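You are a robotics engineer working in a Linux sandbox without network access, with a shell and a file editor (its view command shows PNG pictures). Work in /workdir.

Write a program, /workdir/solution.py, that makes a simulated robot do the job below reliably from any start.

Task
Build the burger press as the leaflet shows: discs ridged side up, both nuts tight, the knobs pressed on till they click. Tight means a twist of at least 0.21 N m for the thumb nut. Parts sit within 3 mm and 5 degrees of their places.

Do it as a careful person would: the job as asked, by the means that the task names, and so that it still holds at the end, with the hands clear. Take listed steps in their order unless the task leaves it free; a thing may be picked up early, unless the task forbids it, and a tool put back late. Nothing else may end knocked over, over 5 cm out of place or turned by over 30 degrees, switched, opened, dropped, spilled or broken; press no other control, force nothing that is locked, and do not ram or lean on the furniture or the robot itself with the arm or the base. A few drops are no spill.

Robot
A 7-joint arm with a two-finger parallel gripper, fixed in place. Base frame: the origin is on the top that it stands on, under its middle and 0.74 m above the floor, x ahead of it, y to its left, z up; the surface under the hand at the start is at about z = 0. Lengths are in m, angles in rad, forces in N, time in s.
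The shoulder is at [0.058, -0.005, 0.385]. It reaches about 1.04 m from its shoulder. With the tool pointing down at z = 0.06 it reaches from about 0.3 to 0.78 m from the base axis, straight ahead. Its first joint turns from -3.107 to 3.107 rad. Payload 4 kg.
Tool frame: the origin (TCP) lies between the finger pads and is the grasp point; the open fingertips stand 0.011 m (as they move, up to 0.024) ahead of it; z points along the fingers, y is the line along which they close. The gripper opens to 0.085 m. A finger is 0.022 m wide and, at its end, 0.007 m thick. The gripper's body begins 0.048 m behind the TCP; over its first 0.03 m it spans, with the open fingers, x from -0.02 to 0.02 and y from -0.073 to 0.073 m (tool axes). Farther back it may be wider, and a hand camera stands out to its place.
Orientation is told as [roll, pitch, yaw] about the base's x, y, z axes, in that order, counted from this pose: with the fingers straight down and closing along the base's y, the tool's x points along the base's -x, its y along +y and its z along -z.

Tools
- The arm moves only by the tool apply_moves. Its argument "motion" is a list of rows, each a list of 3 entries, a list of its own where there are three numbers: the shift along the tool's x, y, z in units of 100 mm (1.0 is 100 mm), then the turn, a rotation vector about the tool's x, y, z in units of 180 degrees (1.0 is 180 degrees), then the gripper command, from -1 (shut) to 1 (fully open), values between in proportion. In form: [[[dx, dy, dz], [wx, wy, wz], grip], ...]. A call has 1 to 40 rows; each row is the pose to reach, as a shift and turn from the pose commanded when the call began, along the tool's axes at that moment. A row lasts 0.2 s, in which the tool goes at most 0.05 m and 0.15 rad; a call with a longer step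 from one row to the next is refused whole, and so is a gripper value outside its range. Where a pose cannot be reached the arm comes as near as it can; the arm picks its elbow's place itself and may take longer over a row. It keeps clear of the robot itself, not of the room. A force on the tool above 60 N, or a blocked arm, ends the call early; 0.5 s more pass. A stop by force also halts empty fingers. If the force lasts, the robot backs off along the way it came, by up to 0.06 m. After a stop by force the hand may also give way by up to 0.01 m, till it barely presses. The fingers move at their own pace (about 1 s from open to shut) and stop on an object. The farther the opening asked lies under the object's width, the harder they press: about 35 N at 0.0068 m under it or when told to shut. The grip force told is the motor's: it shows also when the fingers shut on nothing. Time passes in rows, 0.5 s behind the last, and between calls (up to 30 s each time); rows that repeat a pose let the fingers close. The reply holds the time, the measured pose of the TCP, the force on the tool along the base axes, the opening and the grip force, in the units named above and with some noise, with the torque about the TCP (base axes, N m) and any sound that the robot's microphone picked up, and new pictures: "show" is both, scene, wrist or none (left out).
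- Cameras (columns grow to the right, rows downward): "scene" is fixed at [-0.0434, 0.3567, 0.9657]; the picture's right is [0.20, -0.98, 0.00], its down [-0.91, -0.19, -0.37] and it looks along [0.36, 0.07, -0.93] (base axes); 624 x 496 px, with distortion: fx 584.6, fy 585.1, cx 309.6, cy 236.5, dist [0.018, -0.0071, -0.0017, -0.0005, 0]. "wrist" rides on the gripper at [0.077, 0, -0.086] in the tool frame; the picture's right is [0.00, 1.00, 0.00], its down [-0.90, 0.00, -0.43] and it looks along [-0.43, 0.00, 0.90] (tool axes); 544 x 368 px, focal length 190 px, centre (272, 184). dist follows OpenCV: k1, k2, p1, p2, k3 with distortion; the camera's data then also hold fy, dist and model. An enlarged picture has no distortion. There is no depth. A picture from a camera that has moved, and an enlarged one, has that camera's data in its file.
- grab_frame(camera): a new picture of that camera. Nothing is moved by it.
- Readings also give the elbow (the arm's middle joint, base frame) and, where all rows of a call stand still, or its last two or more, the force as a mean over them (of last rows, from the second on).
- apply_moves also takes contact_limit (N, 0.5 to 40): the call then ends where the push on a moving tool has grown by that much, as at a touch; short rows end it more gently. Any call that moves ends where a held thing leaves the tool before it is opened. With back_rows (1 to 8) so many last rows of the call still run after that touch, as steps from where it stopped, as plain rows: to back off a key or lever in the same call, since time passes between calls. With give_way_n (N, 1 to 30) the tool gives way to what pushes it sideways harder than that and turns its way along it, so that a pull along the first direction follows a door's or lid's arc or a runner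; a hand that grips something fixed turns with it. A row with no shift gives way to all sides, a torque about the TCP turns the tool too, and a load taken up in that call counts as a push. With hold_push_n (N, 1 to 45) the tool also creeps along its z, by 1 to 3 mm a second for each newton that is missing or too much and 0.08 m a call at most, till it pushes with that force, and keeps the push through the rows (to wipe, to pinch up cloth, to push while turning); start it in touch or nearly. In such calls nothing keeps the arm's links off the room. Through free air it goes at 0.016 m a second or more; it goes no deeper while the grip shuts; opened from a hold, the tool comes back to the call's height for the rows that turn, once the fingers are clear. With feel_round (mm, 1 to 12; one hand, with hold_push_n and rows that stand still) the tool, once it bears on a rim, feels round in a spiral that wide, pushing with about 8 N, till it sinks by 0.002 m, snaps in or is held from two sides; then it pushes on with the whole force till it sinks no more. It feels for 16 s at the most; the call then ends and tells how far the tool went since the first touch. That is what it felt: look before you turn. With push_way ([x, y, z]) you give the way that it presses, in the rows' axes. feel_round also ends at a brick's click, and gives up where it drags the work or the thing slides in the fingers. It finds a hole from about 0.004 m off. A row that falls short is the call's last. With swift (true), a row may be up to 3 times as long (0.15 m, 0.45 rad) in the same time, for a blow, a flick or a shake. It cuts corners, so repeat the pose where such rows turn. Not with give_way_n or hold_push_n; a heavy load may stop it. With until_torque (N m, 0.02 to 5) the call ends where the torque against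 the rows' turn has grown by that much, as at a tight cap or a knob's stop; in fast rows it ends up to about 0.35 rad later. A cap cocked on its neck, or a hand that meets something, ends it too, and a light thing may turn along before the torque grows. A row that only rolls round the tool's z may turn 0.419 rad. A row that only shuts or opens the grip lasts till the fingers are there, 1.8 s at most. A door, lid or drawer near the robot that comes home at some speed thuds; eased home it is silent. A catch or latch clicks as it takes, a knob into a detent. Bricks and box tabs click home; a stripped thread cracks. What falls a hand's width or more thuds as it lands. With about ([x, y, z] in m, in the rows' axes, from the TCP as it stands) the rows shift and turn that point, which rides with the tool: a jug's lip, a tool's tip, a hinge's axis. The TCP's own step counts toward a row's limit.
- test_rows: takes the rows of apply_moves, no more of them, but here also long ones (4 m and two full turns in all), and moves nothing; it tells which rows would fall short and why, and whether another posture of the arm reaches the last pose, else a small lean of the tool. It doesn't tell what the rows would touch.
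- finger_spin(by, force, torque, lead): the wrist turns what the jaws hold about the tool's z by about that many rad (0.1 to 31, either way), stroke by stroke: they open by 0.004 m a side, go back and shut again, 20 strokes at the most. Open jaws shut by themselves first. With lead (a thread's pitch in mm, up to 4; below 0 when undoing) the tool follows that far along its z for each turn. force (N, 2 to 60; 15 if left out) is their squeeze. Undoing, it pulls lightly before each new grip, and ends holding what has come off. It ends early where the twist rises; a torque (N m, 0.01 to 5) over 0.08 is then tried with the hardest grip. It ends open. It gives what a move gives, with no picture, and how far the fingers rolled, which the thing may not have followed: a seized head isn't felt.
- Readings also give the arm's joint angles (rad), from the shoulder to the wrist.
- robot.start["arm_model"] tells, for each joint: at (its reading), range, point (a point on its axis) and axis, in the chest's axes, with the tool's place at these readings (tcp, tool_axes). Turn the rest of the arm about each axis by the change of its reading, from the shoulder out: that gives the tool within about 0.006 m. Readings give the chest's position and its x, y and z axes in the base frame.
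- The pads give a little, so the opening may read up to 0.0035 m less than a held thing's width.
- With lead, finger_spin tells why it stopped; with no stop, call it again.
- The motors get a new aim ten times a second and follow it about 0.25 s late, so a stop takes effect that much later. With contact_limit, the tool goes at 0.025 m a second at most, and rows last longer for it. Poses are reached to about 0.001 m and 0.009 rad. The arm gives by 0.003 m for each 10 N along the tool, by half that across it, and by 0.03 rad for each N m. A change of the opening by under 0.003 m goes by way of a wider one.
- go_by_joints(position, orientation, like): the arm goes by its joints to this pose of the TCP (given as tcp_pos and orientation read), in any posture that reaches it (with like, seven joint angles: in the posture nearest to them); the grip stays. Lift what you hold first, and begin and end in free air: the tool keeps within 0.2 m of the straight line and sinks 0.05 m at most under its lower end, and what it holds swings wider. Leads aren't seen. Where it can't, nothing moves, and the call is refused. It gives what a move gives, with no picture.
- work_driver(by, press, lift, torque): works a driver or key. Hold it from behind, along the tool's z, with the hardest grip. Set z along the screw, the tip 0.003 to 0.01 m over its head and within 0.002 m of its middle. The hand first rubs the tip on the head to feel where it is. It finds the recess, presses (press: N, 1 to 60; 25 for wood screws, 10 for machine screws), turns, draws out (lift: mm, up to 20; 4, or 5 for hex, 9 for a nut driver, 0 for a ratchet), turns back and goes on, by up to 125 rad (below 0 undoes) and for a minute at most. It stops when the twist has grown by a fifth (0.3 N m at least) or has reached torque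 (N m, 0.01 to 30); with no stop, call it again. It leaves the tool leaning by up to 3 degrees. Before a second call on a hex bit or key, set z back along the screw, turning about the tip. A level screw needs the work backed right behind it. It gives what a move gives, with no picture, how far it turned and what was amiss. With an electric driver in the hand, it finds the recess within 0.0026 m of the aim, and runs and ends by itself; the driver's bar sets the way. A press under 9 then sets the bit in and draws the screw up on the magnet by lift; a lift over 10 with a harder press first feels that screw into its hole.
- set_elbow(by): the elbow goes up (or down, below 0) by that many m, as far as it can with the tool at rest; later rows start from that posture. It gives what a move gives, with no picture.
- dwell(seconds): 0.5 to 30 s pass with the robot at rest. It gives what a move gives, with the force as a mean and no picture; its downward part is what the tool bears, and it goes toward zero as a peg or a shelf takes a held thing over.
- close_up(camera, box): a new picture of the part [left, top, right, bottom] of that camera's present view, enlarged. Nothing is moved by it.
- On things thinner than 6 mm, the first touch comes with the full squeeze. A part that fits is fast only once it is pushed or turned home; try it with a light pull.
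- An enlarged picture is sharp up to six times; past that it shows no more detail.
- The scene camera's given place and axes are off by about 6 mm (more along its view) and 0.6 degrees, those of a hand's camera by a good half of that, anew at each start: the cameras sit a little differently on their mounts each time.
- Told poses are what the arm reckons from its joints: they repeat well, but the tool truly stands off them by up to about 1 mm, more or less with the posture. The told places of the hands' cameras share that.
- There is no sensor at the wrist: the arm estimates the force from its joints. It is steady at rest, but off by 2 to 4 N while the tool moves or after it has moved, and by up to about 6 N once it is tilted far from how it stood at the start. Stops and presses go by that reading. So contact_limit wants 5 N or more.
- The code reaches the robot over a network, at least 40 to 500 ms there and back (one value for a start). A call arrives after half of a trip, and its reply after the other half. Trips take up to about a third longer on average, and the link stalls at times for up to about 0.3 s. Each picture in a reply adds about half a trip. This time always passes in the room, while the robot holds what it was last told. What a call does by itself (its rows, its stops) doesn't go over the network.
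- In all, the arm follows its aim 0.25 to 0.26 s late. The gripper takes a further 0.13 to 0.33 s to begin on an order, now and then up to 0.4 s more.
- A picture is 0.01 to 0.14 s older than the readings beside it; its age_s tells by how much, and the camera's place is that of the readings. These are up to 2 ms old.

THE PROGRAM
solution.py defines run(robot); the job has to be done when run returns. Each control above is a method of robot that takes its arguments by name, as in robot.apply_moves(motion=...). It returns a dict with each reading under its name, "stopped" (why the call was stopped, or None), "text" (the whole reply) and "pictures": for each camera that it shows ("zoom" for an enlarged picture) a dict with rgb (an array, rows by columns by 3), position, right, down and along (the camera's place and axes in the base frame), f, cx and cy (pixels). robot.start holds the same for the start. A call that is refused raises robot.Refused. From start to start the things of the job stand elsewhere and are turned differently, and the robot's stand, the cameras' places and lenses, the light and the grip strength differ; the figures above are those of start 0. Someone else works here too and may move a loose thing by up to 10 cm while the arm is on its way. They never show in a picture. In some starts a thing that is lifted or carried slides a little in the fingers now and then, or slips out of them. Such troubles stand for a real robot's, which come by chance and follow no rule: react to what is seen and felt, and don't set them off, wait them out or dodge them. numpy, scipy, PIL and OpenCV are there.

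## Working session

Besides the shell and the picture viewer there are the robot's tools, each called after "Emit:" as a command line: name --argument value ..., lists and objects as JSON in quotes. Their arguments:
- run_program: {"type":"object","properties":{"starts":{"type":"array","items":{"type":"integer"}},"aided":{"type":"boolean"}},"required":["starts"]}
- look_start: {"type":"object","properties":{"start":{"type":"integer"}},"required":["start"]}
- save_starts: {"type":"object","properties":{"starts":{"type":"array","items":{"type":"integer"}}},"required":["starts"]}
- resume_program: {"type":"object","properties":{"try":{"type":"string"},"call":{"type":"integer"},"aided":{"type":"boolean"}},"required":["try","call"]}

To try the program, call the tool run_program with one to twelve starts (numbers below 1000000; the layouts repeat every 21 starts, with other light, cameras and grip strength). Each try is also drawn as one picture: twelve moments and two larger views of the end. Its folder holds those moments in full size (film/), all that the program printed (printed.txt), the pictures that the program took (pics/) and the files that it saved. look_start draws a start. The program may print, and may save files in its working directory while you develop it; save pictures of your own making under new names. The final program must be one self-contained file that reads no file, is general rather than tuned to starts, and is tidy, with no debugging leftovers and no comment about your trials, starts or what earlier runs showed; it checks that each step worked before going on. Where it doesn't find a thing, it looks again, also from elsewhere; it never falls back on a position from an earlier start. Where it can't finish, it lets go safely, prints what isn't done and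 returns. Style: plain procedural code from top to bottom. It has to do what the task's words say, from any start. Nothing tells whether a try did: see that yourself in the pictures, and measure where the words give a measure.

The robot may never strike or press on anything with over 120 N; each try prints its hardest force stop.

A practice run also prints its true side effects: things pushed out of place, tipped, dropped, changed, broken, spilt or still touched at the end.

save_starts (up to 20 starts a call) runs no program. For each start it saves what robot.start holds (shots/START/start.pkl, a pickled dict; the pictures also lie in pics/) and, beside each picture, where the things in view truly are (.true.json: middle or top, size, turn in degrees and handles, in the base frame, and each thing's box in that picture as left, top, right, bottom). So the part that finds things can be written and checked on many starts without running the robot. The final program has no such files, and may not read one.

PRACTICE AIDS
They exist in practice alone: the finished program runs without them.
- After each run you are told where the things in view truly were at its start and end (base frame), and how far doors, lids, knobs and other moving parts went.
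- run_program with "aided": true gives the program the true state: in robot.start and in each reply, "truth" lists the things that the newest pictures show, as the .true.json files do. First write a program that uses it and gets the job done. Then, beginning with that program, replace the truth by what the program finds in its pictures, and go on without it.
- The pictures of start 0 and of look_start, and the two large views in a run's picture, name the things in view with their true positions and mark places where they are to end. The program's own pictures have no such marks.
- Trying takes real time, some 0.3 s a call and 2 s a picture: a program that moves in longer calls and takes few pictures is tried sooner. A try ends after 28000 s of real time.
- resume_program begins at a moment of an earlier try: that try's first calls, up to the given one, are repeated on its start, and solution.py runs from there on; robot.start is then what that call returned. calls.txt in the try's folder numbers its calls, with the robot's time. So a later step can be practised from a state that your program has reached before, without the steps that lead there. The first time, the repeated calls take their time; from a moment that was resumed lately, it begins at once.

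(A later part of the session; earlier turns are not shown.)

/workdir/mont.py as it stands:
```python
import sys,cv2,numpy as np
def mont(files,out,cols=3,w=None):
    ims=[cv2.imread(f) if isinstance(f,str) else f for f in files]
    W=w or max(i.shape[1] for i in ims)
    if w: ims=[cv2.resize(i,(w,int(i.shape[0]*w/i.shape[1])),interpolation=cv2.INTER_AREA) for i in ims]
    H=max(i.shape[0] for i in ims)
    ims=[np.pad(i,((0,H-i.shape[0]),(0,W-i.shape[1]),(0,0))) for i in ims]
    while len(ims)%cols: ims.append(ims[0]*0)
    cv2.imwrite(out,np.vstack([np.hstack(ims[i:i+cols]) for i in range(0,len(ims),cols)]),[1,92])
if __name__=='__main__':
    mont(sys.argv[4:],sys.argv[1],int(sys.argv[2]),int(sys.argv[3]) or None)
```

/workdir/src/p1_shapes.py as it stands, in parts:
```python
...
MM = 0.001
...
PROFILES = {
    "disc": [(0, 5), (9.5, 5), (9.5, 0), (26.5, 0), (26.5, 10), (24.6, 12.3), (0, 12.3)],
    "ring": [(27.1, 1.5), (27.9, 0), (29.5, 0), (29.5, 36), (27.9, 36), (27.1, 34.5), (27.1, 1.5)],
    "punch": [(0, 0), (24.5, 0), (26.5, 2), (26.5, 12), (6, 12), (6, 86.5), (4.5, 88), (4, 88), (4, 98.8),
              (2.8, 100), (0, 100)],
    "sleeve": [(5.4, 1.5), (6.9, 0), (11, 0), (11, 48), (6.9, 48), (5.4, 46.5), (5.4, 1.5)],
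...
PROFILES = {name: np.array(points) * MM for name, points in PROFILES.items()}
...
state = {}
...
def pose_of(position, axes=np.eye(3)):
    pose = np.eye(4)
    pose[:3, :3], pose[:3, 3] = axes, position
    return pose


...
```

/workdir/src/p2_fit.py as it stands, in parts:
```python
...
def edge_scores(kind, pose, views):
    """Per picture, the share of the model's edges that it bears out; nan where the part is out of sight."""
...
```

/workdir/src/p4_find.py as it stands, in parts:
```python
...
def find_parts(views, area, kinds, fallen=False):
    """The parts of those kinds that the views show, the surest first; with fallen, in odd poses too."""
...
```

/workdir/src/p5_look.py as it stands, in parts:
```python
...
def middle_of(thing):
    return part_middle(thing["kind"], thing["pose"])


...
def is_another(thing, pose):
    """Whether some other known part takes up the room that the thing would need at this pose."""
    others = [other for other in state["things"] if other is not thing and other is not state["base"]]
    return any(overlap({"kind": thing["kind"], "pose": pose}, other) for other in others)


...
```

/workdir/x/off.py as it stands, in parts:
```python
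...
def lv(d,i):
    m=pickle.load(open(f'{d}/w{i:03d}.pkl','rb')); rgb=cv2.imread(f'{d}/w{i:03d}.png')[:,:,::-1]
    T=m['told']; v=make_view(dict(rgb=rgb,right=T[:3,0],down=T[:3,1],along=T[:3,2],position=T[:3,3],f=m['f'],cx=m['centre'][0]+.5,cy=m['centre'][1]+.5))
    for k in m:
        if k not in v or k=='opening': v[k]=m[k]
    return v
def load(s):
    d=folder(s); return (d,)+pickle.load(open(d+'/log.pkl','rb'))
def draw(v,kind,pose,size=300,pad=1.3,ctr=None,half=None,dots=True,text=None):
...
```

```bash
cd /workdir && cat src/p5_look.py src/p6_hand.py
```

```text
# ---------------------------------------------------------------------------
# Looking round
# ---------------------------------------------------------------------------
def loose(kinds):
    """The known parts of those kinds that are not yet built in."""
    return [thing for thing in state["things"] if thing["kind"] in kinds and "step" not in thing]


def forget(thing):
    state["things"] = [other for other in state["things"] if other is not thing]


def middle_of(thing):
    return part_middle(thing["kind"], thing["pose"])


def add_things(found):
    """Notes the parts found, as far as some of their kind are unaccounted for."""
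    for thing in found:
        known = sum(other["kind"] == thing["kind"] for other in state["things"])
        if known < COUNTS[thing["kind"]] and not any(overlap(thing, other) for other in state["things"]):
            doubts = [spot for kind, spot in state["mistaken"] if kind == thing["kind"]]
            if thing["score"] > SURE or all(norm(spot - middle_of(thing)) > 0.02 for spot in doubts):
                state["things"].append(thing)


def fit_camera(views):
    """Finds how the camera sits on the hand, and where the base is, from the base's posts and bosses.

    Returns the typical miss in pixels."""
    base = state["base"]
    for reach in (0.012, 0.002):
        seen = []
        for view in views:
            rough = fit("base", base["pose"], [view], freedom(reach / 3, reach / 3), reach)
            for name, x in BASE_PINS:
                pin = fit(name, rough @ pose_of(x * EX), [view], freedom([0.0007, 0.0007, 0], 0), 0.002)
                top = EZ * part_height(name)
                if in_sight(view, place(pin, top), 12) and edge_scores(name, pin, [view])[0] > 0.35:
                    seen.append((view, x * EX + top, project(view, place(pin, top))))
        if len(seen) < 10:
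            return np.inf
        start = base["pose"]

        def misses(x):
            state["camera_fix"] = pose_of(x[:3], turn(x[3:6]))
            base["pose"] = start @ pose_of([x[6], x[7], 0], turn(EZ * x[8]))
            pixels = [project(view, place(base["pose"], point)) - pixel for view, point, pixel in seen]
            return np.concatenate(pixels + [30 * x[:6]])

        left = misses(least_squares(misses, np.zeros(9), loss="soft_l1", f_scale=0.4, x_scale=MM).x)
    return np.median(np.abs(left))


def calibrate(overviews):
    """Looks at the base with the hand turned every way, and fits the camera to those views."""
    base, views, earlier = state["base"], [], []
    for twist in (-2.3, -1.2, 0, 1.2, 2.3):
        if go_to_see(place(base["pose"], 0.05 * EZ), 0.25, earlier[-2:], [base], (twist - 0.2, twist + 0.2)):
            for side in (-1, 1):
                views.append(snap(place(base["pose"], [(side * MOULD_X, 0, 0.02), (side * POST_X, 0, 0.1)]), 0.025))
            earlier.append(views[-1])
    return len(earlier) > 2 and fit_camera(overviews + views) < 1


def work_bearing(scene):
    """The bearing of the spot that the scene camera looks at."""
    eye, along = np.array(scene["position"]), np.array(scene["along"])
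    return bearing_of(eye - along * eye[2] / along[2])


def survey(out, height):
    """Maps the table, calibrates the camera on the base and notes the parts; tells whether that worked."""
    ahead = state["ahead"]
    side = 1 if bearing_and_twist(state["tool"])[0] > ahead else -1
    area = state["area"] = (SHOULDER + 0.3 * heading(ahead), 0.9)
    state.update(things=[], boards=[], room=[], camera_fix=np.eye(4))
    shift_by(EZ * max(0.4 - state["tool"][2, 3], 0))
    plan = [(0.75, 0.3), (0.25, 0.1), (-0.25, 0.1), (-0.75, 0.3)]
    views = [view for view in (overview(ahead + side * off, lean, out, height) for off, lean in plan) if view]
    if len(views) < 2:
        return False
    learn_light(views)
    pose = find_box(views, area, "base") if map_room(views, area) else None
    if pose is None:
        return False
    state["base"] = {"kind": "base", "pose": pose}
    state["things"] = [state["base"]]
    unknown_parts = (pose_of([0, 0, 0]), np.array([3, 3, 0.1]))
    state["boards"] = [unknown_parts]
    calibrated = calibrate(views)
    state["boards"] = []
    if not calibrated or not map_room(views, area):
        return False
    for kind in ("dark board", "pale board"):
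        pose = find_box(views, area, kind)
        if pose is not None:
            state["boards"] += [(middle, half + [2 * MM, 2 * MM, 0]) for middle, half in solids_of(kind, pose)]
    add_things(find_parts(views, area, COUNTS))
    return True


def search(kind):
    """Looks over the table from one place after another till a loose part of that kind shows."""
    plan = [(0, 0.1, 0.35, 0.5), (-0.5, 0.2, 0.4, 0.45), (-1.0, -0.2, 0.3, 0.35), (-1.6, -0.3, 0.25, 0.25),
            (-0.5, -0.4, 0.25, 0.25), (0.5, -0.3, 0.3, 0.3), (0.9, 0.2, 0.4, 0.45), (0.4, 0.4, 0.55, 0.45),
            (-0.7, 0.5, 0.6, 0.4)]
    views = []
    for off, lean, out, height in plan:
        view = overview(state["ahead"] + off, lean, out, height)
        if view:
            views = views[-1:] + [view]
            add_things(thing for thing in find_parts(views, state["area"], [kind], True) if thing["score"] > LIKELY)
        if loose([kind]):
            return True
    return False


def snap_part(kind, pose, margin):
    return snap(place(pose, part_points(kind)), margin)


def is_another(thing, pose):
    """Whether some other known part takes up the room that the thing would need at this pose."""
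    others = [other for other in state["things"] if other is not thing and other is not state["base"]]
    return any(overlap({"kind": thing["kind"], "pose": pose}, other) for other in others)


def spot_again(thing, view):
    """The pose at which a wide view shows a part that has left its place, or None."""
    for found in find_parts([view], (middle_of(thing), 0.24), [thing["kind"]], True):
        if found["score"] > 0.85 * LIKELY and not is_another(thing, found["pose"]):
            return found["pose"]
    return None


def nudged(kind, pose, view):
    """The pose, shifted by no more than the arm's own error to where the view shows the part."""
    seen = fit(kind, pose, [view], freedom([MM, MM, 0], 0), 0.003)
    return seen if norm(seen[:3, 3] - pose[:3, 3]) < 0.0025 else pose


def inspect(thing):
    """Measures a loose part from two sides; tells whether it was found."""
    kind, taken, good = thing["kind"], [], []
    for _ in range(6):
        if not go_to_see(middle_of(thing), 0.28 if kind in ("bridge", "punch") else 0.23, taken[-3:], [thing]):
            unwind()
            continue
        view = snap_part(kind, thing["pose"], 0.025)
        taken.append(view)
        pose = settle(kind, thing["pose"], good + [view])[1]
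        if likeness(kind, nudged(kind, pose, view), [view]) < LIKELY or is_another(thing, pose):
            moved = spot_again(thing, snap_part(kind, thing["pose"], 0.13))
            if moved is None:
                continue
            good, view = [], snap_part(kind, moved, 0.025)
            pose = settle(kind, moved, [view])[1]
        good = [other for other in good + [view] if likeness(kind, nudged(kind, pose, other), [other]) > LIKELY]
        if good:
            thing["pose"] = pose
        if len(good) > 1:
            return True
    return False


# ---------------------------------------------------------------------------
# Picking up and putting down
# ---------------------------------------------------------------------------
# In mm: the width, the heights between which the fingers may bear, the height
# of the spot to grip, and how far behind the fingertips that spot best lies.
GRIPS = {"disc": (53, 0, 10, 6, 3.5), "ring": (59, 0, 36, 24, 12), "punch": (12, 15, 86, 68, 18),
         "sleeve": (22, 0, 48, 34, 13), "bridge": (34, 0, 12, 7, 4.5), "nut": (29, 5, 18, 12, 7),
         "knob": (34, 15, 25, 20, 11)}
GRIPS = {name: np.array(sizes) * MM for name, sizes in GRIPS.items()}
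STRAIGHT = 0.12


def bearing_length(kind, held):
    """Over what length the pads bear on a part that has this pose in the hand."""
    width, low, high = GRIPS[kind][:3]
    heights = np.linspace(low, high, 21)
    lengths = []
    for along in np.linspace(-0.1, 0.1, 51) if kind == "bridge" else [0]:
        x, _, z = place(held, np.outer(heights, EZ) + along * EX).T
        depth = fingertip(width) - z
        lengths.append(((np.abs(x) < 0.0095) & (depth > 0.0005) & (depth < 0.035)).mean() * (high - low))
    return max(lengths)


def resting_hand(kind, held, tilt):
    """The tool's pose that lays a held part on the origin, its axis tilted so far from upright."""
    axis = hand_axes(0) @ held[:3, 2]
    tool = pose_of([0, 0, 0], swing(axis, -leaning(np.arctan2(-axis[1], -axis[0]), tilt)) @ hand_axes(0))
    middle, points = part_middle(kind, tool @ held), place(tool @ held, part_points(kind))
    return shifted(tool, -np.array([middle[0], middle[1], points[:, 2].min()]))


def can_rest(kind, held, tilt):
    balls = hand_balls(GRIPS[kind][0])
    heights = place(resting_hand(kind, held, tilt), balls[:, :3])[:, 2]
    return np.all(heights - 1.15 * balls[:, 3] > 0.0018)


def ready_to_fit(kind, held):
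    """Whether a part with this pose in the hand can go to its place without being put down first."""
    off = abs(place(held, EZ * GRIPS[kind][3])[0])
    upright = EZ @ hand_axes(0, leaning(0, state["lean"]))
    return (angle_between(held[:3, 2], upright) < STRAIGHT and off < (0.017 if kind == "bridge" else 0.0075)
            and bearing_length(kind, held) > 0.003)


def ways_to_hold(kind):
    """Poses of a part in the hand from which it can be fitted or set down, each with a cost."""
    width, _, _, spot, best_depth = GRIPS[kind]
    ways = []
    for pitch in np.radians(np.r_[-150:151:10]):
        axes = (hand_axes(0) @ turn(EY * pitch)).T
        for aside in np.array([0, -8, 8, -15, 15, -35, 35] if kind == "bridge" else [0, -4, 4, -8, 8]) * MM:
            for short in np.array([0, 1.5, 3, 5, 7, 10, 13]) * MM:
                held = pose_of([aside, 0, fingertip(width) - best_depth + short], axes) @ pose_of(-EZ * spot)
                length = bearing_length(kind, held)
                if length < 0.004:
                    continue
                steps = (0 if ready_to_fit(kind, held) else 1 if can_rest(kind, held, 0)
                         else 2 if kind != "bridge" and can_rest(kind, held, np.pi / 2) else None)
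                if steps is not None:
                    ways.append((5 * steps + abs(pitch) + 60 * abs(aside) + 120 * short + 0.012 / length, held))
    return ways


def plan_grasps(thing):
    """Tool poses and openings that take the part with room all round, the best first."""
    kind, pose = thing["kind"], thing["pose"]
    width, frames = GRIPS[kind][0], [(0, pose)]
    if kind in ("ring", "sleeve") and pose[2, 2] < 0.5:
        frames.append((0, pose @ pose_of(EZ * part_height(kind), turn(EX * np.pi))))
    if kind == "bridge":
        roll, middle = np.arctan2(pose[2, 1], pose[2, 2]), EZ * part_height(kind) / 2
        frames += [(3 * abs(k * roll), pose @ pose_of(middle, turn(-EX * k * roll)) @ pose_of(-middle)) for k in (0.5, 1)]
    rolls = np.linspace(0, 2 * np.pi, 2 if kind == "bridge" else 24, endpoint=False)
    if kind != "bridge":
        frames = [(0, frame @ pose_of([0, 0, 0], turn(EZ * np.arctan2(frame[2, 1], frame[2, 0])))) for _, frame in frames]
    frames = [(cost, frame @ pose_of([0, 0, 0], turn(EZ * roll))) for cost, frame in frames for roll in rolls]
    (frame_costs, frames), (way_costs, ways) = (map(np.array, zip(*pairs)) for pairs in (frames, ways_to_hold(kind)))
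    tools = (frames[:, None] @ np.linalg.inv(ways)).reshape(-1, 4, 4)
    costs = (frame_costs[:, None] + way_costs).ravel()
    good = (tools[:, 2, 2] < -0.4) & in_reach(tools)
    tools, costs = tools[good], costs[good]
    twist = np.abs(bearing_and_twist(tools)[1])
    costs += 0.2 * twist + 3 * np.maximum(twist - 2.2, 0) + 2 * np.abs(tools[:, 2, 1]) + 2 * (1 + tools[:, 2, 2])
    costs += 0.7 * ~in_reach(tools, -0.012)
    for failed in thing.get("failed", []):
        costs += 4 * (np.abs(tools[:, :3, 1] @ failed[:3, 1]) > 0.9) * (tools[:, :3, 2] @ failed[:3, 2] > 0.97)
    good = lowest(tools, hand_balls(width)) > 0.0017
    order = np.argsort(costs[good])[:900]
    tools, costs, plans = tools[good][order], costs[good][order], []
    for gap, gap_cost in ((0.007, 0), (0.003, 0.8)):
        balls = hand_balls(width + 2 * gap)
        room = np.min([clearance(tools @ pose_of(-EZ * back), balls, obstacles([thing])) for back in (0, 0.03)], axis=0)
        floor = lowest(tools, balls * [1, 1, 1, 1.15])
        total = costs + gap_cost + 250 * np.maximum(0.012 - room, 0)
        plans += [(total[i], tools[i], width + 2 * gap) for i in np.flatnonzero((room > 0.0015) & (floor > 0.0017))]
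    chosen = []
    for _, tool, opening in sorted(plans, key=lambda plan: plan[0]):
        if len(chosen) < 12 and all(np.abs(tool - other)[:3, :3].max() > 0.15 for other, _ in chosen):
            chosen.append((tool, opening))
    return chosen


def still_held():
    """Whether the part is still in the fingers; a lost one is noted as lying under the hand."""
    thing = state["held"]
    if thing is not None and state["opening"] < GRIPS[thing["kind"]][0] - 0.005:
        note(state["robot"].dwell(seconds=1))
    if thing is not None and state["opening"] < 0.004:
        state["held"] = None
        spot = (state["tool"] @ thing["pose"])[:3, 3] * [1, 1, 0]
        state["things"].insert(0, {"kind": thing["kind"], "pose": pose_of(spot)})
        set_opening(FULL_OPEN)
    return state["held"] is not None


def look_in_hand():
    """Measures how the held part sits in the fingers; tells whether it was seen there."""
    if not still_held():
        return False
    kind, held = state["held"]["kind"], state["held"]["pose"]
    points = place(held, part_points(kind))
    view = snap(place(state["tool"], points[points[:, 0] > -0.03]), 0.012)
    tool, grip = state["tool"], place(held, EZ * GRIPS[kind][3]) * [kind != "bridge", 1, 1]
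    results = []
    for pitch, play in ((0, 1), (0, 4), (-0.2, 4), (0.2, 4), (-0.45, 4), (0.45, 4)):
        start = tool @ pose_of(grip, turn(EY * pitch)) @ shifted(held, -grip)
        basis = freedom(np.array([play, 0.4, play]) * MM, [0.005, 0.025 * play, 0.005], tool[:3, :3])
        pose = fit(kind, start, [view], basis, 0.0025 * play)
        results.append((np.nan_to_num(edge_scores(kind, pose, [view])[0]) - 0.01 * play, pose))
    score, pose = max(results, key=lambda result: result[0])
    if score > 0.36:
        state["held"]["pose"] = np.linalg.inv(tool) @ pose
    return score > 0.36


def lift_clear():
    """Lifts the held part off the table or off the press; lets go of one that sticks."""
    points = place(state["tool"] @ state["held"]["pose"], part_points(state["held"]["kind"]))
    if over_base(points.mean(0)):
        if not shift_by(EZ * max(0.14 - points[:, 2].min(), 0.01), 0.005, contact_limit=12) and still_held():
            let_go()
    else:
        lifted = shifted(state["tool"], EZ * 0.014)
        follow([lifted, lifted @ pose_of(-EZ * 0.03)], stride=0.015)
    return still_held()


def pick_up(thing):
    """Takes a measured part and lifts it clear; tells whether it is in the hand."""
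    kind, width = thing["kind"], GRIPS[thing["kind"]][0]
    for grasp, opening in plan_grasps(thing):
        engaged = fingertip(opening) - local(grasp, place(thing["pose"], part_points(kind)))[:, 2].min()
        entry = grasp @ pose_of(-EZ * min(engaged + 0.008, 0.06))
        if abs(state["opening"] - opening) > 0.003:
            set_opening(opening)
        if travel(entry @ pose_of(-EZ * 0.025), then=[entry, grasp]):
            break
    else:
        thing["blocked"] = thing.get("blocked", 0) + 1
        return False
    view = snap_part(kind, thing["pose"], 0.012)
    if not edge_scores(kind, nudged(kind, thing["pose"], view), [view])[0] > 0.38:
        return False
    thing.setdefault("failed", []).append(grasp)
    if not follow([entry]):
        return False
    follow([grasp], contact_limit=9)
    if norm(state["tool"][:3, 3] - grasp[:3, 3]) < 0.0035:
        set_opening(0)
        if -0.004 < state["opening"] - width < 0.003:
            forget(thing)
            state["held"] = {"kind": kind, "pose": np.linalg.inv(state["tool"]) @ thing["pose"]}
            return lift_clear()
        set_opening(opening)
    follow([entry @ pose_of(-EZ * 0.025)], stride=0.02)
    return False


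def let_go(gap=0.005, back=0.05):
    """Opens the fingers a little and draws them off the part; returns the part."""
    thing = {"kind": state["held"]["kind"], "pose": state["tool"] @ state["held"]["pose"]}
    set_opening(max(state["opening"], GRIPS[thing["kind"]][0]) + 2 * gap)
    state["held"] = None
    state["things"].insert(0, thing)
    follow([state["tool"] @ pose_of(-EZ * (back + 0.025 * (thing["kind"] == "punch")))], stride=0.025)
    return thing


def free_spots(kind, held, tilt):
    """Tool poses that lay the held part on bare table within easy reach, the best first."""
    spots = np.array([SHOULDER * [1, 1, 0] + out * heading(state["ahead"] + off)
                      for out in np.arange(0.32, 0.67, 0.03) for off in np.arange(-1.5, 1.5, 0.06)])
    solids = obstacles() + state["boards"]
    spots = spots[on_table(spots, 0.07) & (distance_to(solids, spots) > 0.035)]
    rest = resting_hand(kind, held, tilt)
    tools = np.array([pose_of(spot, axes) @ rest for axes in turn(np.outer(np.arange(12) * np.pi / 6, EZ))
                      for spot in spots]).reshape(-1, 4, 4)
    tools = tools[in_reach(tools, -0.015) & (np.abs(bearing_and_twist(tools)[1]) < 2.2)]
    outline = spread(tools, place(held, part_points(kind)[::3]))
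    room = np.minimum(distance_to(solids, outline), local(state["front"], outline)[..., 1] - 0.04).min(1)
    costs = 40 * np.maximum(0.075 - room, 0) + 2 * norm(tools[:, :3, 3] - state["tool"][:3, 3])
    costs += 0.15 * np.abs(tools - state["tool"])[:, :3, :3].sum((1, 2))
    tools = tools[room > 0.015][np.argsort(costs[room > 0.015])][:300]
    balls = hand_balls(GRIPS[kind][0] + 0.014)
    return tools[(clearance(tools, balls, obstacles()) > 0.015) & (clearance(tools, balls, state["boards"]) > 0.004)]


def put_down():
    """Sets the held part on a free spot, as upright as the hand allows; tells whether the hand is empty."""
    for _ in range(3):
        if not still_held():
            return True
        kind, held = state["held"]["kind"], state["held"]["pose"]
        tilts = [0, 0.1, 0.2, 0.35, np.pi / 2, 1.2, np.pi, angle_between(held[:3, 2], -EZ)]
        tilt = next((tilt for tilt in tilts if can_rest(kind, held, tilt)), tilts[-1])
        for tool in free_spots(kind, held, tilt)[:60:4]:
            if travel(shifted(tool, EZ * 0.04), then=[tool]) or not still_held():
                break
        else:
            continue
        look_in_hand()
        if state["held"] and np.abs(place(state["held"]["pose"] - held, part_points(kind))).max() < 0.0025:
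            if follow([shifted(tool, EZ * 0.005)], stride=0.005, contact_limit=10):
                follow([shifted(tool, -EZ * 0.0012)], stride=0.002, contact_limit=7)
            if still_held():
                let_go(0.006)
    return state["held"] is None


def take(thing):
    """Measures a part and picks it up; one that isn't where it was thought to be is forgotten."""
    if inspect(thing):
        return pick_up(thing)
    state["mistaken"].append((thing["kind"], middle_of(thing)))
    forget(thing)
    return False


def make_room(thing):
    """Moves away the nearest loose part that crowds this one."""
    points = place(thing["pose"], part_points(thing["kind"]))
    gaps = [(distance_to(solids_of(other["kind"], other["pose"]), points).min(), other)
            for other in loose(COUNTS) if other is not thing]
    for gap, other in sorted(gaps, key=lambda pair: pair[0])[:3]:
        if gap < 0.12 and take(other):
            look_in_hand()
            put_down()
            return


def fetch(kind):
    """Gets a part of that kind into the hand, held so that it can be fitted; tells whether that worked."""
    for _ in range(14):
        if not put_down() or not (loose([kind]) or search(kind)):
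            return False
        thing = min(loose([kind]), key=lambda part: 3 * part.get("blocked", 0) + len(part.get("failed", [])) // 2)
        if thing.get("blocked"):
            make_room(thing)
        if put_down() and take(thing) and look_in_hand() and ready_to_fit(kind, state["held"]["pose"]):
            return True
    return False
```

```bash
cd /workdir && cat src/p7_build.py x/dbg.py x/off.py x/t_lying.py x/ev.sh x/sub.py
```

```text
# ---------------------------------------------------------------------------
# Building
# ---------------------------------------------------------------------------
# For each kind, in mm above the table: where its underside sits, and the top
# of what it has to pass over; then the shape that shows where it goes, and
# the height of that shape's origin.
SEATS = {"disc": (20, 25, "boss", 0), "ring": (20, 32, "disc", 20), "punch": (32, 56, "ring", 20),
         "sleeve": (20, 102, "post", 0), "bridge": (68, 132, "post", 0), "nut": (80, 102, "post", 0),
         "knob": (120, 132, "rod", 32)}
STEPS = [(kind, side * x) for kind, x in (("disc", MOULD_X), ("ring", MOULD_X), ("punch", MOULD_X), ("sleeve", POST_X))
         for side in (-1, 1)]
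STEPS += [("bridge", 0.0), ("nut", -POST_X), ("nut", POST_X), ("knob", -MOULD_X), ("knob", MOULD_X)]
# How far above its seat a part meets its thread or its catch
FIRST_TOUCH = {"nut": 7.5 * MM, "knob": 10 * MM}
THREAD_PITCH, NUT_TORQUE, LEAST_TORQUE = 1.25 * MM, 0.35, 0.26


def seat_of(kind, x):
    return state["base"]["pose"] @ pose_of([x, 0, SEATS[kind][0] * MM])


def tool_for(seat, yaw):
    """The tool's pose that puts the held part on the seat, the camera on the side of yaw in the seat's axes."""
    back = np.linalg.inv(state["held"]["pose"])
    spin = yaw - np.arctan2(back[1, 0], back[0, 0])
    if state["held"]["kind"] == "bridge":
        spin = np.pi * np.round(spin / np.pi)
    return seat @ pose_of([0, 0, 0], turn(EZ * spin)) @ back


def go_over(kind, seat):
    """Carries the held part to where the camera sees its seat past it; returns the yaw to fit it at, or None."""
    yaws = np.linspace(0, 2 * np.pi, 2 if kind == "bridge" else 24, endpoint=False)
    tools = np.array([tool_for(seat, yaw) for yaw in yaws])
    balls = hand_balls(GRIPS[kind][0] + 0.01)
    room = clearance(tools, balls, obstacles())
    twists = bearing_and_twist(tools)[1]
    costs = 0.3 * np.abs(twists) + np.abs(np.sin(yaws))
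    costs += 150 * np.maximum(0.015 - clearance(tools, balls[balls[:, 3] > 0], obstacles()), 0)
    rise = max(SEATS[kind][1] + 25, 115) * MM - seat[2, 3]
    for i in [i for i in np.argsort(costs) if room[i] > 0 and in_reach(tools[i], 0.015)][:8]:
        above = shifted(tools[i], EZ * rise)
        aside = turn(EZ * np.sign(twists[i]) * 1.2 * (kind == "bridge"))
        lookout = above @ pose_of([0, 0, 0], aside) @ pose_of(-EX * 0.04)
        if not in_reach(lookout, 0.01):
            lean = leaning(bearing_of(lookout[:3, 3]), least_lean(lookout[:3, 3], 0.03))
            lookout[:3, :3] = swing(lookout[:3, 2], lean) @ lookout[:3, :3]
        if travel(lookout, then=sweep(lookout, above) + [tools[i]]):
            return yaws[i]
        if not still_held():
            break
    return None


def sight_seat(kind, x):
    """The seat as the camera now sees it, or None if it isn't where it was."""
    _, _, guide, height = SEATS[kind]
    base, spots = state["base"]["pose"], []
    for along in (-POST_X, POST_X) if kind == "bridge" else (x,):
        expected = base @ pose_of([along, 0, height * MM])
        view = snap_part(guide, expected, 0.012)
        pose = fit(guide, expected, [view], freedom([0.0015, 0.0015, 0], 0), 0.005)
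        if not edge_scores(guide, pose, [view])[0] > 0.38:
            return None
        spots.append(pose[:3, 3] * [1, 1, 0])
    way = spots[1] - spots[0] if kind == "bridge" else base[:3, 0]
    return pose_of(np.mean(spots, axis=0) + EZ * SEATS[kind][0] * MM, turn(EZ * np.arctan2(way[1], way[0])))


def height_over(seat):
    """How far the held part is above its seat."""
    return (state["tool"] @ state["held"]["pose"])[2, 3] - seat[2, 3]


def line_up(kind, x):
    """Holds the part just over what it has to pass; returns its seat and the yaw, or None."""
    yaw = go_over(kind, seat_of(kind, x))
    if yaw is None or not look_in_hand():
        return None
    seat = sight_seat(kind, x)
    if seat is None:
        state["base"]["doubtful"] = True
        return None
    entry = shifted(seat, EZ * (SEATS[kind][1] - SEATS[kind][0] + 5) * MM)
    way = sweep(state["tool"], tool_for(shifted(seat, EZ * height_over(seat)), yaw))[1:]
    for _ in range(4):
        if not ready_to_fit(kind, state["held"]["pose"]):
            return None
        if not follow(way + [tool_for(entry, yaw)], stride=0.025) or not look_in_hand():
            return None
        way = []
        points = place(state["held"]["pose"], part_points(kind))
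        if norm(place(state["tool"] - tool_for(entry, yaw), points)[:, :2]).max() < 0.0005:
            break
    return seat, yaw


def work_in(seat, yaw):
    """Lowers the held part as far as it slides, and feels for the way in where it catches."""
    rest = FIRST_TOUCH.get(state["held"]["kind"], 0)
    for feel in (None, 2.5, 4):
        if feel:
            note(state["robot"].apply_moves(motion=rows_to([state["tool"]] * 3), hold_push_n=8, feel_round=feel))
            shift_by(EZ * (rest - 0.0015 - height_over(seat)), 0.004, contact_limit=12)
        else:
            follow([tool_for(shifted(seat, EZ * (rest - 0.0015)), yaw)], 0.004, contact_limit=12)
        if not still_held():
            return False
        if height_over(seat) < rest + 0.002:
            return True
    return False


def spin_nut(seat, height, force, torque):
    """Centres the fingers on the nut and spins it; returns its new height and whether it would turn no more."""
    width, knurl = GRIPS["nut"][:2]
    tips = seat[:3, 3] + EZ * (height + knurl)
    way = leaning(bearing_of(tips), least_lean(tips + EZ * fingertip(width), 0.02))
    yaw = np.arctan2(state["tool"][1, 0], state["tool"][0, 0])
    follow([pose_of(tips + (EZ + way) * 0.0065 - way * fingertip(width), hand_axes(yaw, way))])
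    state["held"]["pose"] = np.linalg.inv(state["tool"]) @ shifted(seat, EZ * height)
    angle = float(min(2 * np.pi * (height + 0.0005) / THREAD_PITCH, 15))
    reply = note(state["robot"].finger_spin(by=angle, force=force, torque=torque, lead=THREAD_PITCH / MM))
    rolled = reply.get("fingers rolled", 0)
    expected = shifted(seat, EZ * max(height - rolled * THREAD_PITCH / (2 * np.pi), 0))
    seen = fit("nut", expected, [snap_part("nut", expected, 0.012)], freedom([0.0002, 0.0002, 0.002], 0), 0.004)
    return max(seen[2, 3] - seat[2, 3], 0), "rose to the torque" in str(reply["stopped"]) and rolled < 1


def screw_on(seat):
    """Spins the nut down, draws it up with the hardest grip and tries its twist; tells whether it is down."""
    height = height_over(seat)
    set_opening(GRIPS["nut"][0] + 0.01)
    for _ in range(5):
        height, _ = spin_nut(seat, height, 15, NUT_TORQUE)
        if height < 0.0013:
            break
    if height > 0.003:
        return False
    stops = 0
    for torque in [NUT_TORQUE] * 3 + [LEAST_TORQUE] * 5:
        height, stopped = spin_nut(seat, height, 60, torque)
        stops += stopped
        if stops == 2:
            return True
    state["doubts"].append("a nut is down, but its twist could not be felt")
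    return True


def press_on(seat, yaw):
    """Presses the knob down, harder each time, till it clicks; tells whether it did."""
    for beyond in (0.002, 0.005, 0.008, 0.012):
        follow([tool_for(shifted(seat, -EZ * beyond), yaw)], 0.003, contact_limit=35)
        if "snap" in state["heard"] or "click" in state["heard"]:
            return follow([tool_for(seat, yaw)])
        if not look_in_hand():
            break
    return False


def sits_on(thing, seat):
    """Whether a picture, from here or from elsewhere, shows the part on that seat."""
    kind, views = thing["kind"], []
    for again in range(3):
        if again:
            go_to_see(part_middle(kind, seat), 0.25, views, [thing])
        views.append(snap_part(kind, seat, 0.012))
        if edge_scores(kind, nudged(kind, seat, views[-1]), views[-1:])[0] > 0.38:
            return True
    return False


def fit_part(kind, x):
    """Takes the held part to its place, and notes the step as done if it sits there."""
    lined_up = line_up(kind, x)
    if lined_up is None:
        return
    seat, yaw = lined_up
    state["heard"] = ""
    home = work_in(seat, yaw)
    if home and kind == "knob":
        home = press_on(seat, yaw)
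    if not home:
        if still_held():
            lift_clear()
        return
    if kind == "nut":
        home = screw_on(seat)
    thing = let_go()
    if home and sits_on(thing, seat):
        thing.update(pose=seat, step=(kind, x))


def find_base_again():
    """Measures the base anew, and takes back the steps whose parts no longer sit on it."""
    base = state["base"]
    middle, views = base["pose"][:3, 3], []
    for _ in range(3):
        if go_to_see(middle, 0.36, views, state["things"]):
            views.append(snap_part("base", base["pose"], 0.11))
    pose = find_box(views, (middle, 0.3), "base") if views else None
    if pose is not None and likeness("base", pose, views) > likeness("base", base["pose"], views):
        if pose[:3, 0] @ base["pose"][:3, 0] < 0:
            pose = pose @ pose_of([0, 0, 0], turn(EZ * np.pi))
        base["pose"] = pose
    built = {thing["step"]: thing for thing in state["things"] if "step" in thing}
    for step, thing in built.items():
        thing["pose"] = seat_of(*step)
    for (kind, x), thing in built.items():
        covered = any(other in built and other[1] in (x, 0) for other in STEPS[STEPS.index((kind, x)) + 1:])
        if not covered and kind != "bridge" and not sits_on(thing, thing["pose"]):
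            del thing["step"]


def steps_left():
    done = [thing.get("step") for thing in state["things"]]
    return [step for step in STEPS if step not in done]


def build():
    """Does the leaflet's steps in their order, each with a few tries."""
    tries = dict.fromkeys(STEPS, 0)
    while steps_left():
        kind, x = steps_left()[0]
        tries[kind, x] += 1
        grip = GRIPS[kind][3] + fingertip(GRIPS[kind][0]) - GRIPS[kind][4]
        state["lean"] = least_lean(place(seat_of(kind, x), EZ * grip), np.radians(10))
        if tries[kind, x] > 8 or not fetch(kind):
            return
        fit_part(kind, x)
        if state["base"].pop("doubtful", False) and put_down():
            find_base_again()


def finish():
    """Empties the hand, lifts it clear and tells how things stand."""
    if state["held"] is not None and not put_down():
        shift_by(-EZ * state["tool"][2, 3], 0.005, contact_limit=8)
        let_go()
    shift_by(EZ * max(0.3 - state["tool"][2, 3], 0))
    left = [kind for kind, _ in steps_left()] + state["doubts"]
    print("Not done: " + ", ".join(left) if left else "The burger press is built.")


def run(robot):
    state.update(robot=robot, ahead=work_bearing(robot.start["pictures"]["scene"]), things=[], mistaken=[],
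                 doubts=[], held=None, grip=1.0, heard="")
    note(robot.start)
    try:
        if any(survey(out, height) for out, height in ((0.35, 0.56), (0.3, 0.5), (0.42, 0.5))):
            build()
        else:
            print("The press base or the leaflet was not found.")
    except robot.Refused as refusal:
        print("The robot refused a call:", refusal)
    finish()

import pickle, time
LOG=open('log.txt','w')
def log(*a):
    with np.printoptions(precision=4,suppress=True,linewidth=250): print(*a,file=LOG,flush=True)
class Spy:
    def __init__(s,r): s.r=r; s.start=r.start; s.Refused=r.Refused; s.n=0; s.truth={}; s.pics=0
    def __getattr__(s,name):
        def call(**kw):
            s.n+=1
            try: r=getattr(s.r,name)(**kw)
            except s.Refused as e: log(f'[{s.n}]',name,'REFUSED',e); raise
            o={k:v for k,v in kw.items() if k!='motion'}
            if 'truth' in r: s.last=r['truth']
            for t in r.get('truth',[]) if r['pictures'] else []: s.truth[(t['name'],tuple(t['centre']))]=t
            if 'tcp_pos' in r:
                extra=[l for l in r['text'].split('\n') if not l.startswith(('time_s','tcp_pos','orient','contact_f','wrist_t','width','grasp_f','joint','elbow','chest','mean force'))]
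                log(f'[{s.n}]',name[:6],len(kw.get('motion',[])),o or '',f"t={r['time_s']} p={r['tcp_pos']} o={r['orientation']} F={r['contact_force']} T={r['wrist_torque']} w={r['width']} g={r['grasp_force']} q={np.round(r['joint angles'],1).tolist()}".replace(', ',','),*extra)
            elif name=='test_rows':
                if 'every' not in r['text']: log(f'[{s.n}] test',r['text'][-200:])
            return r
        return call
VIEWS=[]
_wv=wrist_view
def wrist_view(p):
    v=_wv(p); v['id']=len(VIEWS); VIEWS.append(1)
    cv2.imwrite(f"w{v['id']:03d}.png",v['rgb'][:,:,::-1])
    pickle.dump(dict({k:x for k,x in v.items() if k not in('rgb','levels')},fix=state['camera_fix'],call=state['robot'].n,truth=state['robot'].__dict__.get('last')),open(f"w{v['id']:03d}.pkl",'wb'))
    return v
def brief(r):
    if isinstance(r,np.ndarray) and r.shape==(4,4): return f'<{np.round(r[:3,3]*1e3,1).tolist()} z{np.round(r[:3,2],3).tolist()}>'.replace(', ',',')
    if isinstance(r,dict): return r['kind']+brief(r['pose'])+(f" s{r['score']:.2f}" if 'score' in r else '') if 'kind' in r else f"v{r.get('id')}"
    if isinstance(r,(list,tuple)): return '('+' '.join(brief(x) for x in r[:3])+(f' ..{len(r)}' if len(r)>3 else '')+')'
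    if isinstance(r,(float,np.floating)): return f'{r:.4g}'
    if isinstance(r,np.ndarray): return str(np.round(r,4).tolist()) if r.size<7 else f'arr{r.shape}'
    return str(r)
def trace(name,after=None):
    f=globals().get(name)
    if f is None: return
    def g(*a,**k):
        t0=time.process_time(); r=f(*a,**k)
        log('#',name,*[brief(x) for x in a],'->',brief(r),after() if after else '',f'cpu {time.process_time()-t0:.1f}',f'v{len(VIEWS)-1}'); return r
    globals()[name]=g
_fit=fit; QUIET=[0]
def fit(kind,pose,views,*a,**k):
    r=_fit(kind,pose,views,*a,**k)
    import sys
    who=sys._getframe(1).f_code.co_name
    if who not in('fitted','fit_camera','<listcomp>','find_leaflet','find_box','look_in_hand'): log('   fit',who,kind,brief(views),brief(r),'moved',np.round((r-pose)[:3,3]*1e3,1),edge_scores(kind,r,views))
    elif who=='look_in_hand': QUIET.append(round(float(likeness(kind,r,views)),2))
    return r
for n in 'survey search inspect spot_again plan_grasps pick_up put_down let_go go_over sight_seat line_up map_room find_box sits_on find_base_again screw_on press_on fit_part fetch work_in unwind make_room lift_clear'.split(): trace(n)
trace('fit_camera',lambda:(np.round(state['camera_fix'][:3,3]*1e3,1),np.round(turn_vector(state['camera_fix'])*1e3,1),brief(state['base'])))
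trace('look_in_hand',lambda:(brief(state['held']),QUIET[-6:]))
trace('add_things',lambda:'\n   '.join(brief(t) for t in state['things']))
def checkpoint(tag):
    pickle.dump({k:v for k,v in state.items() if k not in('robot','reply')},open(f"state_{state['robot'].n}.pkl",'wb')); log('CHECKPOINT',tag,state['robot'].n)

_fetch=fetch
def fetch(kind):
    checkpoint(kind); return _fetch(kind)
_run=run
def run(robot):
    robot=Spy(robot)
    if 'SAVED' in globals():
        state.update(SAVED,robot=robot,heard='',doubts=[]); note(robot.start); build(); finish()
    else: _run(robot)
import sys,pickle,time,glob,os,json; sys.path.insert(0,'.')
exec(''.join(open(f).read() for f in sorted(glob.glob('src/p*.py'))))
from mont import mont
np.set_printoptions(precision=3,suppress=True,linewidth=200)
NAMES={'ridged disc':'disc','mould ring':'ring','press punch':'punch','spacer sleeve':'sleeve','thumb nut':'nut','punch knob':'knob','press bridge':'bridge','press base':'base'}
state.update(camera_fix=np.eye(4),room=[],things=[],held=None,opening=.085)
def folder(s): return [f for f in glob.glob(f'runs/01[012]_start{s}')][0]
def lv(d,i):
    m=pickle.load(open(f'{d}/w{i:03d}.pkl','rb')); rgb=cv2.imread(f'{d}/w{i:03d}.png')[:,:,::-1]
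    T=m['told']; v=make_view(dict(rgb=rgb,right=T[:3,0],down=T[:3,1],along=T[:3,2],position=T[:3,3],f=m['f'],cx=m['centre'][0]+.5,cy=m['centre'][1]+.5))
    for k in m:
        if k not in v or k=='opening': v[k]=m[k]
    return v
def load(s):
    d=folder(s); return (d,)+pickle.load(open(d+'/log.pkl','rb'))
def draw(v,kind,pose,size=300,pad=1.3,ctr=None,half=None,dots=True,text=None):
    e=model_edges(kind,local(pose,camera_of(v)[:3,3])); P=place(pose,e[:,:3]); u=project(v,P)
    c=(u.max(0)+u.min(0))/2 if ctr is None else project(v,ctr); h=half or max(np.ptp(u,axis=0).max()/2*pad,12); k=size/2/h
    M=np.array([[k,0,size/2-k*c[0]],[0,k,size/2-k*c[1]]])
    im=cv2.warpAffine(v['rgb'][:,:,::-1],M,(size,size),flags=cv2.INTER_CUBIC)
    if dots:
      for p in u[in_sight(v,P)]@M[:,:2].T+M[:,2]: cv2.circle(im,(int(p[0]*16),int(p[1]*16)),10,(255,0,255),-1,cv2.LINE_AA,4)
    if text: cv2.putText(im,text,(2,12),0,.42,(0,0,0),3,cv2.LINE_AA); cv2.putText(im,text,(2,12),0,.42,(255,255,255),1,cv2.LINE_AA)
    return im
def others(s):
    o={}
    for f in sorted(glob.glob(folder(s)+'/w*.pkl')):
        for t in pickle.load(open(f,'rb'))['truth']:
            if t['name'] not in NAMES: o.setdefault(t['name'],t)
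    return o
def tpose(t): return pose_of(np.array(t['centre'])*[1,1,0],turn(EZ*np.radians(t['yaw'])))
exec(open('x/off.py').read())
d='runs/019_start1'
f=sorted(glob.glob(d+'/state_*.pkl'),key=lambda f:int(f.split('_')[-1][:-4]))[-1]; print(f)
state.update(pickle.load(open(f,'rb')))
state['things']=[t for t in state['things'] if t['kind']!='punch' or 'step' in t]
th=dict(kind='punch',pose=pose_of([.4487,-.035,0]))
for i in (79,81,83,85,87,89,90,91):
    v=lv(d,i); t=time.time()
    r=find_parts([v],(middle_of(th),.24) if i<89 else state['area'],['punch'],True)
    print(i,round(time.time()-t,1),[(round(x['score'],2),middle_of(x).round(3).tolist(),round(x['pose'][2,2],2),is_another(th,x['pose'])) for x in r][:4])
#!/bin/bash
# notable events of logs
for f in "$@"; do echo "== $f"; grep -n "^# \(pick_up\|inspect\|line_up\|sits_on\|work_in\|screw_on\|press_on\|look_in_hand\|sight_seat\|go_over\|lift_clear\|put_down\|survey\) .*-> \(False\|None\)\|^# \(search\|unwind\|make_room\|find_base\|spot_again\)\|left the\|leaves\|heard: [^s]\|feel_round\|REFUSED" $f/log.txt | sed -E 's/ z\[[^]]*\]//g; s/ cpu [0-9.]*//; s/ o=[^ ]*//; s/ T=[^ ]*//; s/ q=[^ ]*//' | cut -c1-${W:-150}; done
import glob,re
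def sub(a,b):
    hits=[p for p in sorted(glob.glob('src/p*.py'))+['x/dbg.py'] if a in open(p).read()]
    assert len(hits)==1 and open(hits[0]).read().count(a)==1,(hits,a)
    s=open(hits[0]).read(); open(hits[0],'w').write(s.replace(a,b))
def redef(name,text):
    for p in sorted(glob.glob('src/p*.py')):
        s=open(p).read(); m=re.search(r'^def '+name+r'\(.*?(?=^\S|\Z)',s,re.S|re.M) and re.search(r'^def '+name+r'\(.*?\n(?=\n\n|\Z)',s,re.S|re.M)
        if m: open(p,'w').write(s[:m.start()]+text.strip('\n')+'\n'+s[m.end():]); return
    raise KeyError(name)
```

```bash
cd /workdir && export OMP_NUM_THREADS=1 OPENBLAS_NUM_THREADS=1 && cat > x/t_lying.py <<'E'
exec(open('x/off.py').read())
d='runs/019_start1'
f=sorted(glob.glob(d+'/state_*.pkl'),key=lambda f:int(f.split('_')[-1][:-4]))[-1]; print(f)
state.update(pickle.load(open(f,'rb')))
state['things']=[t for t in state['things'] if t['kind']!='punch' or 'step' in t]
th=dict(kind='punch',pose=pose_of([.4487,-.035,0]))
PROFILES['shaft']=np.array([(6,20),(6, 86.5), (4.5, 88), (4, 88), (4, 98.8), (2.8, 100), (0, 100)])*MM
ims=[]
for i in (79,81,83,85,87,89,90,91):
    v=lv(d,i); t=time.time()
    r=find_parts([v],(middle_of(th),.24) if i<89 else state['area'],['punch'],True)
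    print(i,round(time.time()-t,1))
    for x in r[:4]:
        print('   ',round(x['score'],2),middle_of(x).round(3).tolist(),round(x['pose'][2,2],2),is_another(th,x['pose']),edge_scores('rod',x['pose'],[v]),edge_scores('shaft',x['pose'],[v]))
        ims.append(draw(v,'punch',x['pose'],200,text=f"{i} {x['score']:.2f}"))
import numpy as np
while len(ims)%6: ims.append(ims[0]*0)
cv2.imwrite('v/a.jpg',np.vstack([np.hstack(ims[k:k+6]) for k in range(0,len(ims),6)]))
E
python3 x/t_lying.py
```

```text
runs/019_start1/state_248.pkl
79 4.9
    0.5 [0.42, -0.069, 0.075] 1.0 True [0.468] [0.552]
    0.38 [0.436, -0.074, 0.093] 1.0 True [0.393] [0.363]
    0.38 [0.339, -0.034, 0.022] -0.24 False [0.182] [0.303]
    0.37 [0.384, -0.057, 0.021] -0.33 True [0.254] [0.346]
81 4.5
    0.51 [0.427, -0.077, 0.075] 1.0 True [0.631] [0.652]
    0.36 [0.438, -0.115, 0.022] -0.36 True [0.179] [0.291]
83 3.2
    0.54 [0.425, -0.07, 0.084] 1.0 True [0.55] [0.618]
    0.35 [0.493, 0.013, 0.066] -0.17 False [0.131] [0.044]
    0.35 [0.334, -0.035, 0.022] -0.23 False [0.206] [0.436]
    0.32 [0.466, -0.064, 0.024] -0.38 True [0.303] [0.223]
85 5.0
    0.52 [0.421, -0.069, 0.076] 1.0 True [0.502] [0.59]
    0.47 [0.334, -0.03, 0.016] -0.24 False [0.268] [0.339]
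    0.41 [0.437, -0.073, 0.094] 1.0 True [0.408] [0.368]
    0.36 [0.45, 0.029, 0.038] -0.27 True [0.05] [0.053]
87 4.9
    0.5 [0.335, -0.03, 0.017] -0.24 False [0.321] [0.291]
    0.48 [0.421, -0.077, 0.074] 1.0 True [0.489] [0.551]
    0.41 [0.481, 0.011, 0.087] 0.98 True [0.096] [0.111]
    0.39 [0.475, 0.008, 0.02] -0.2 True [0.163] [0.182]
89 6.4
    0.56 [0.43, -0.062, 0.13] 1.0 True [0.456] [0.54]
    0.54 [0.471, -0.001, 0.101] 1.0 False [0.289] [0.289]
    0.52 [0.425, -0.073, 0.072] 1.0 True [0.561] [0.626]
    0.36 [0.423, 0.099, 0.023] -0.26 False [0.132] [0.141]
90 7.2
    0.56 [0.423, -0.063, 0.06] 1.0 True [0.533] [0.617]
    0.46 [0.432, -0.094, 0.138] 0.96 False [0.279] [0.285]
    0.37 [0.334, -0.031, 0.017] -0.24 False [0.179] [0.415]
    0.37 [0.469, -0.015, 0.097] 0.96 False [0.106] [0.121]
91 5.9
    0.44 [0.421, -0.076, 0.095] 0.99 True [0.5] [0.53]
    0.41 [0.334, -0.031, 0.018] -0.25 False [0.204] [0.362]
    0.4 [0.43, -0.062, 0.072] 1.0 True [0.536] [0.584]
    0.33 [0.453, -0.02, 0.021] -0.25 True [0.222] [0.241]
```

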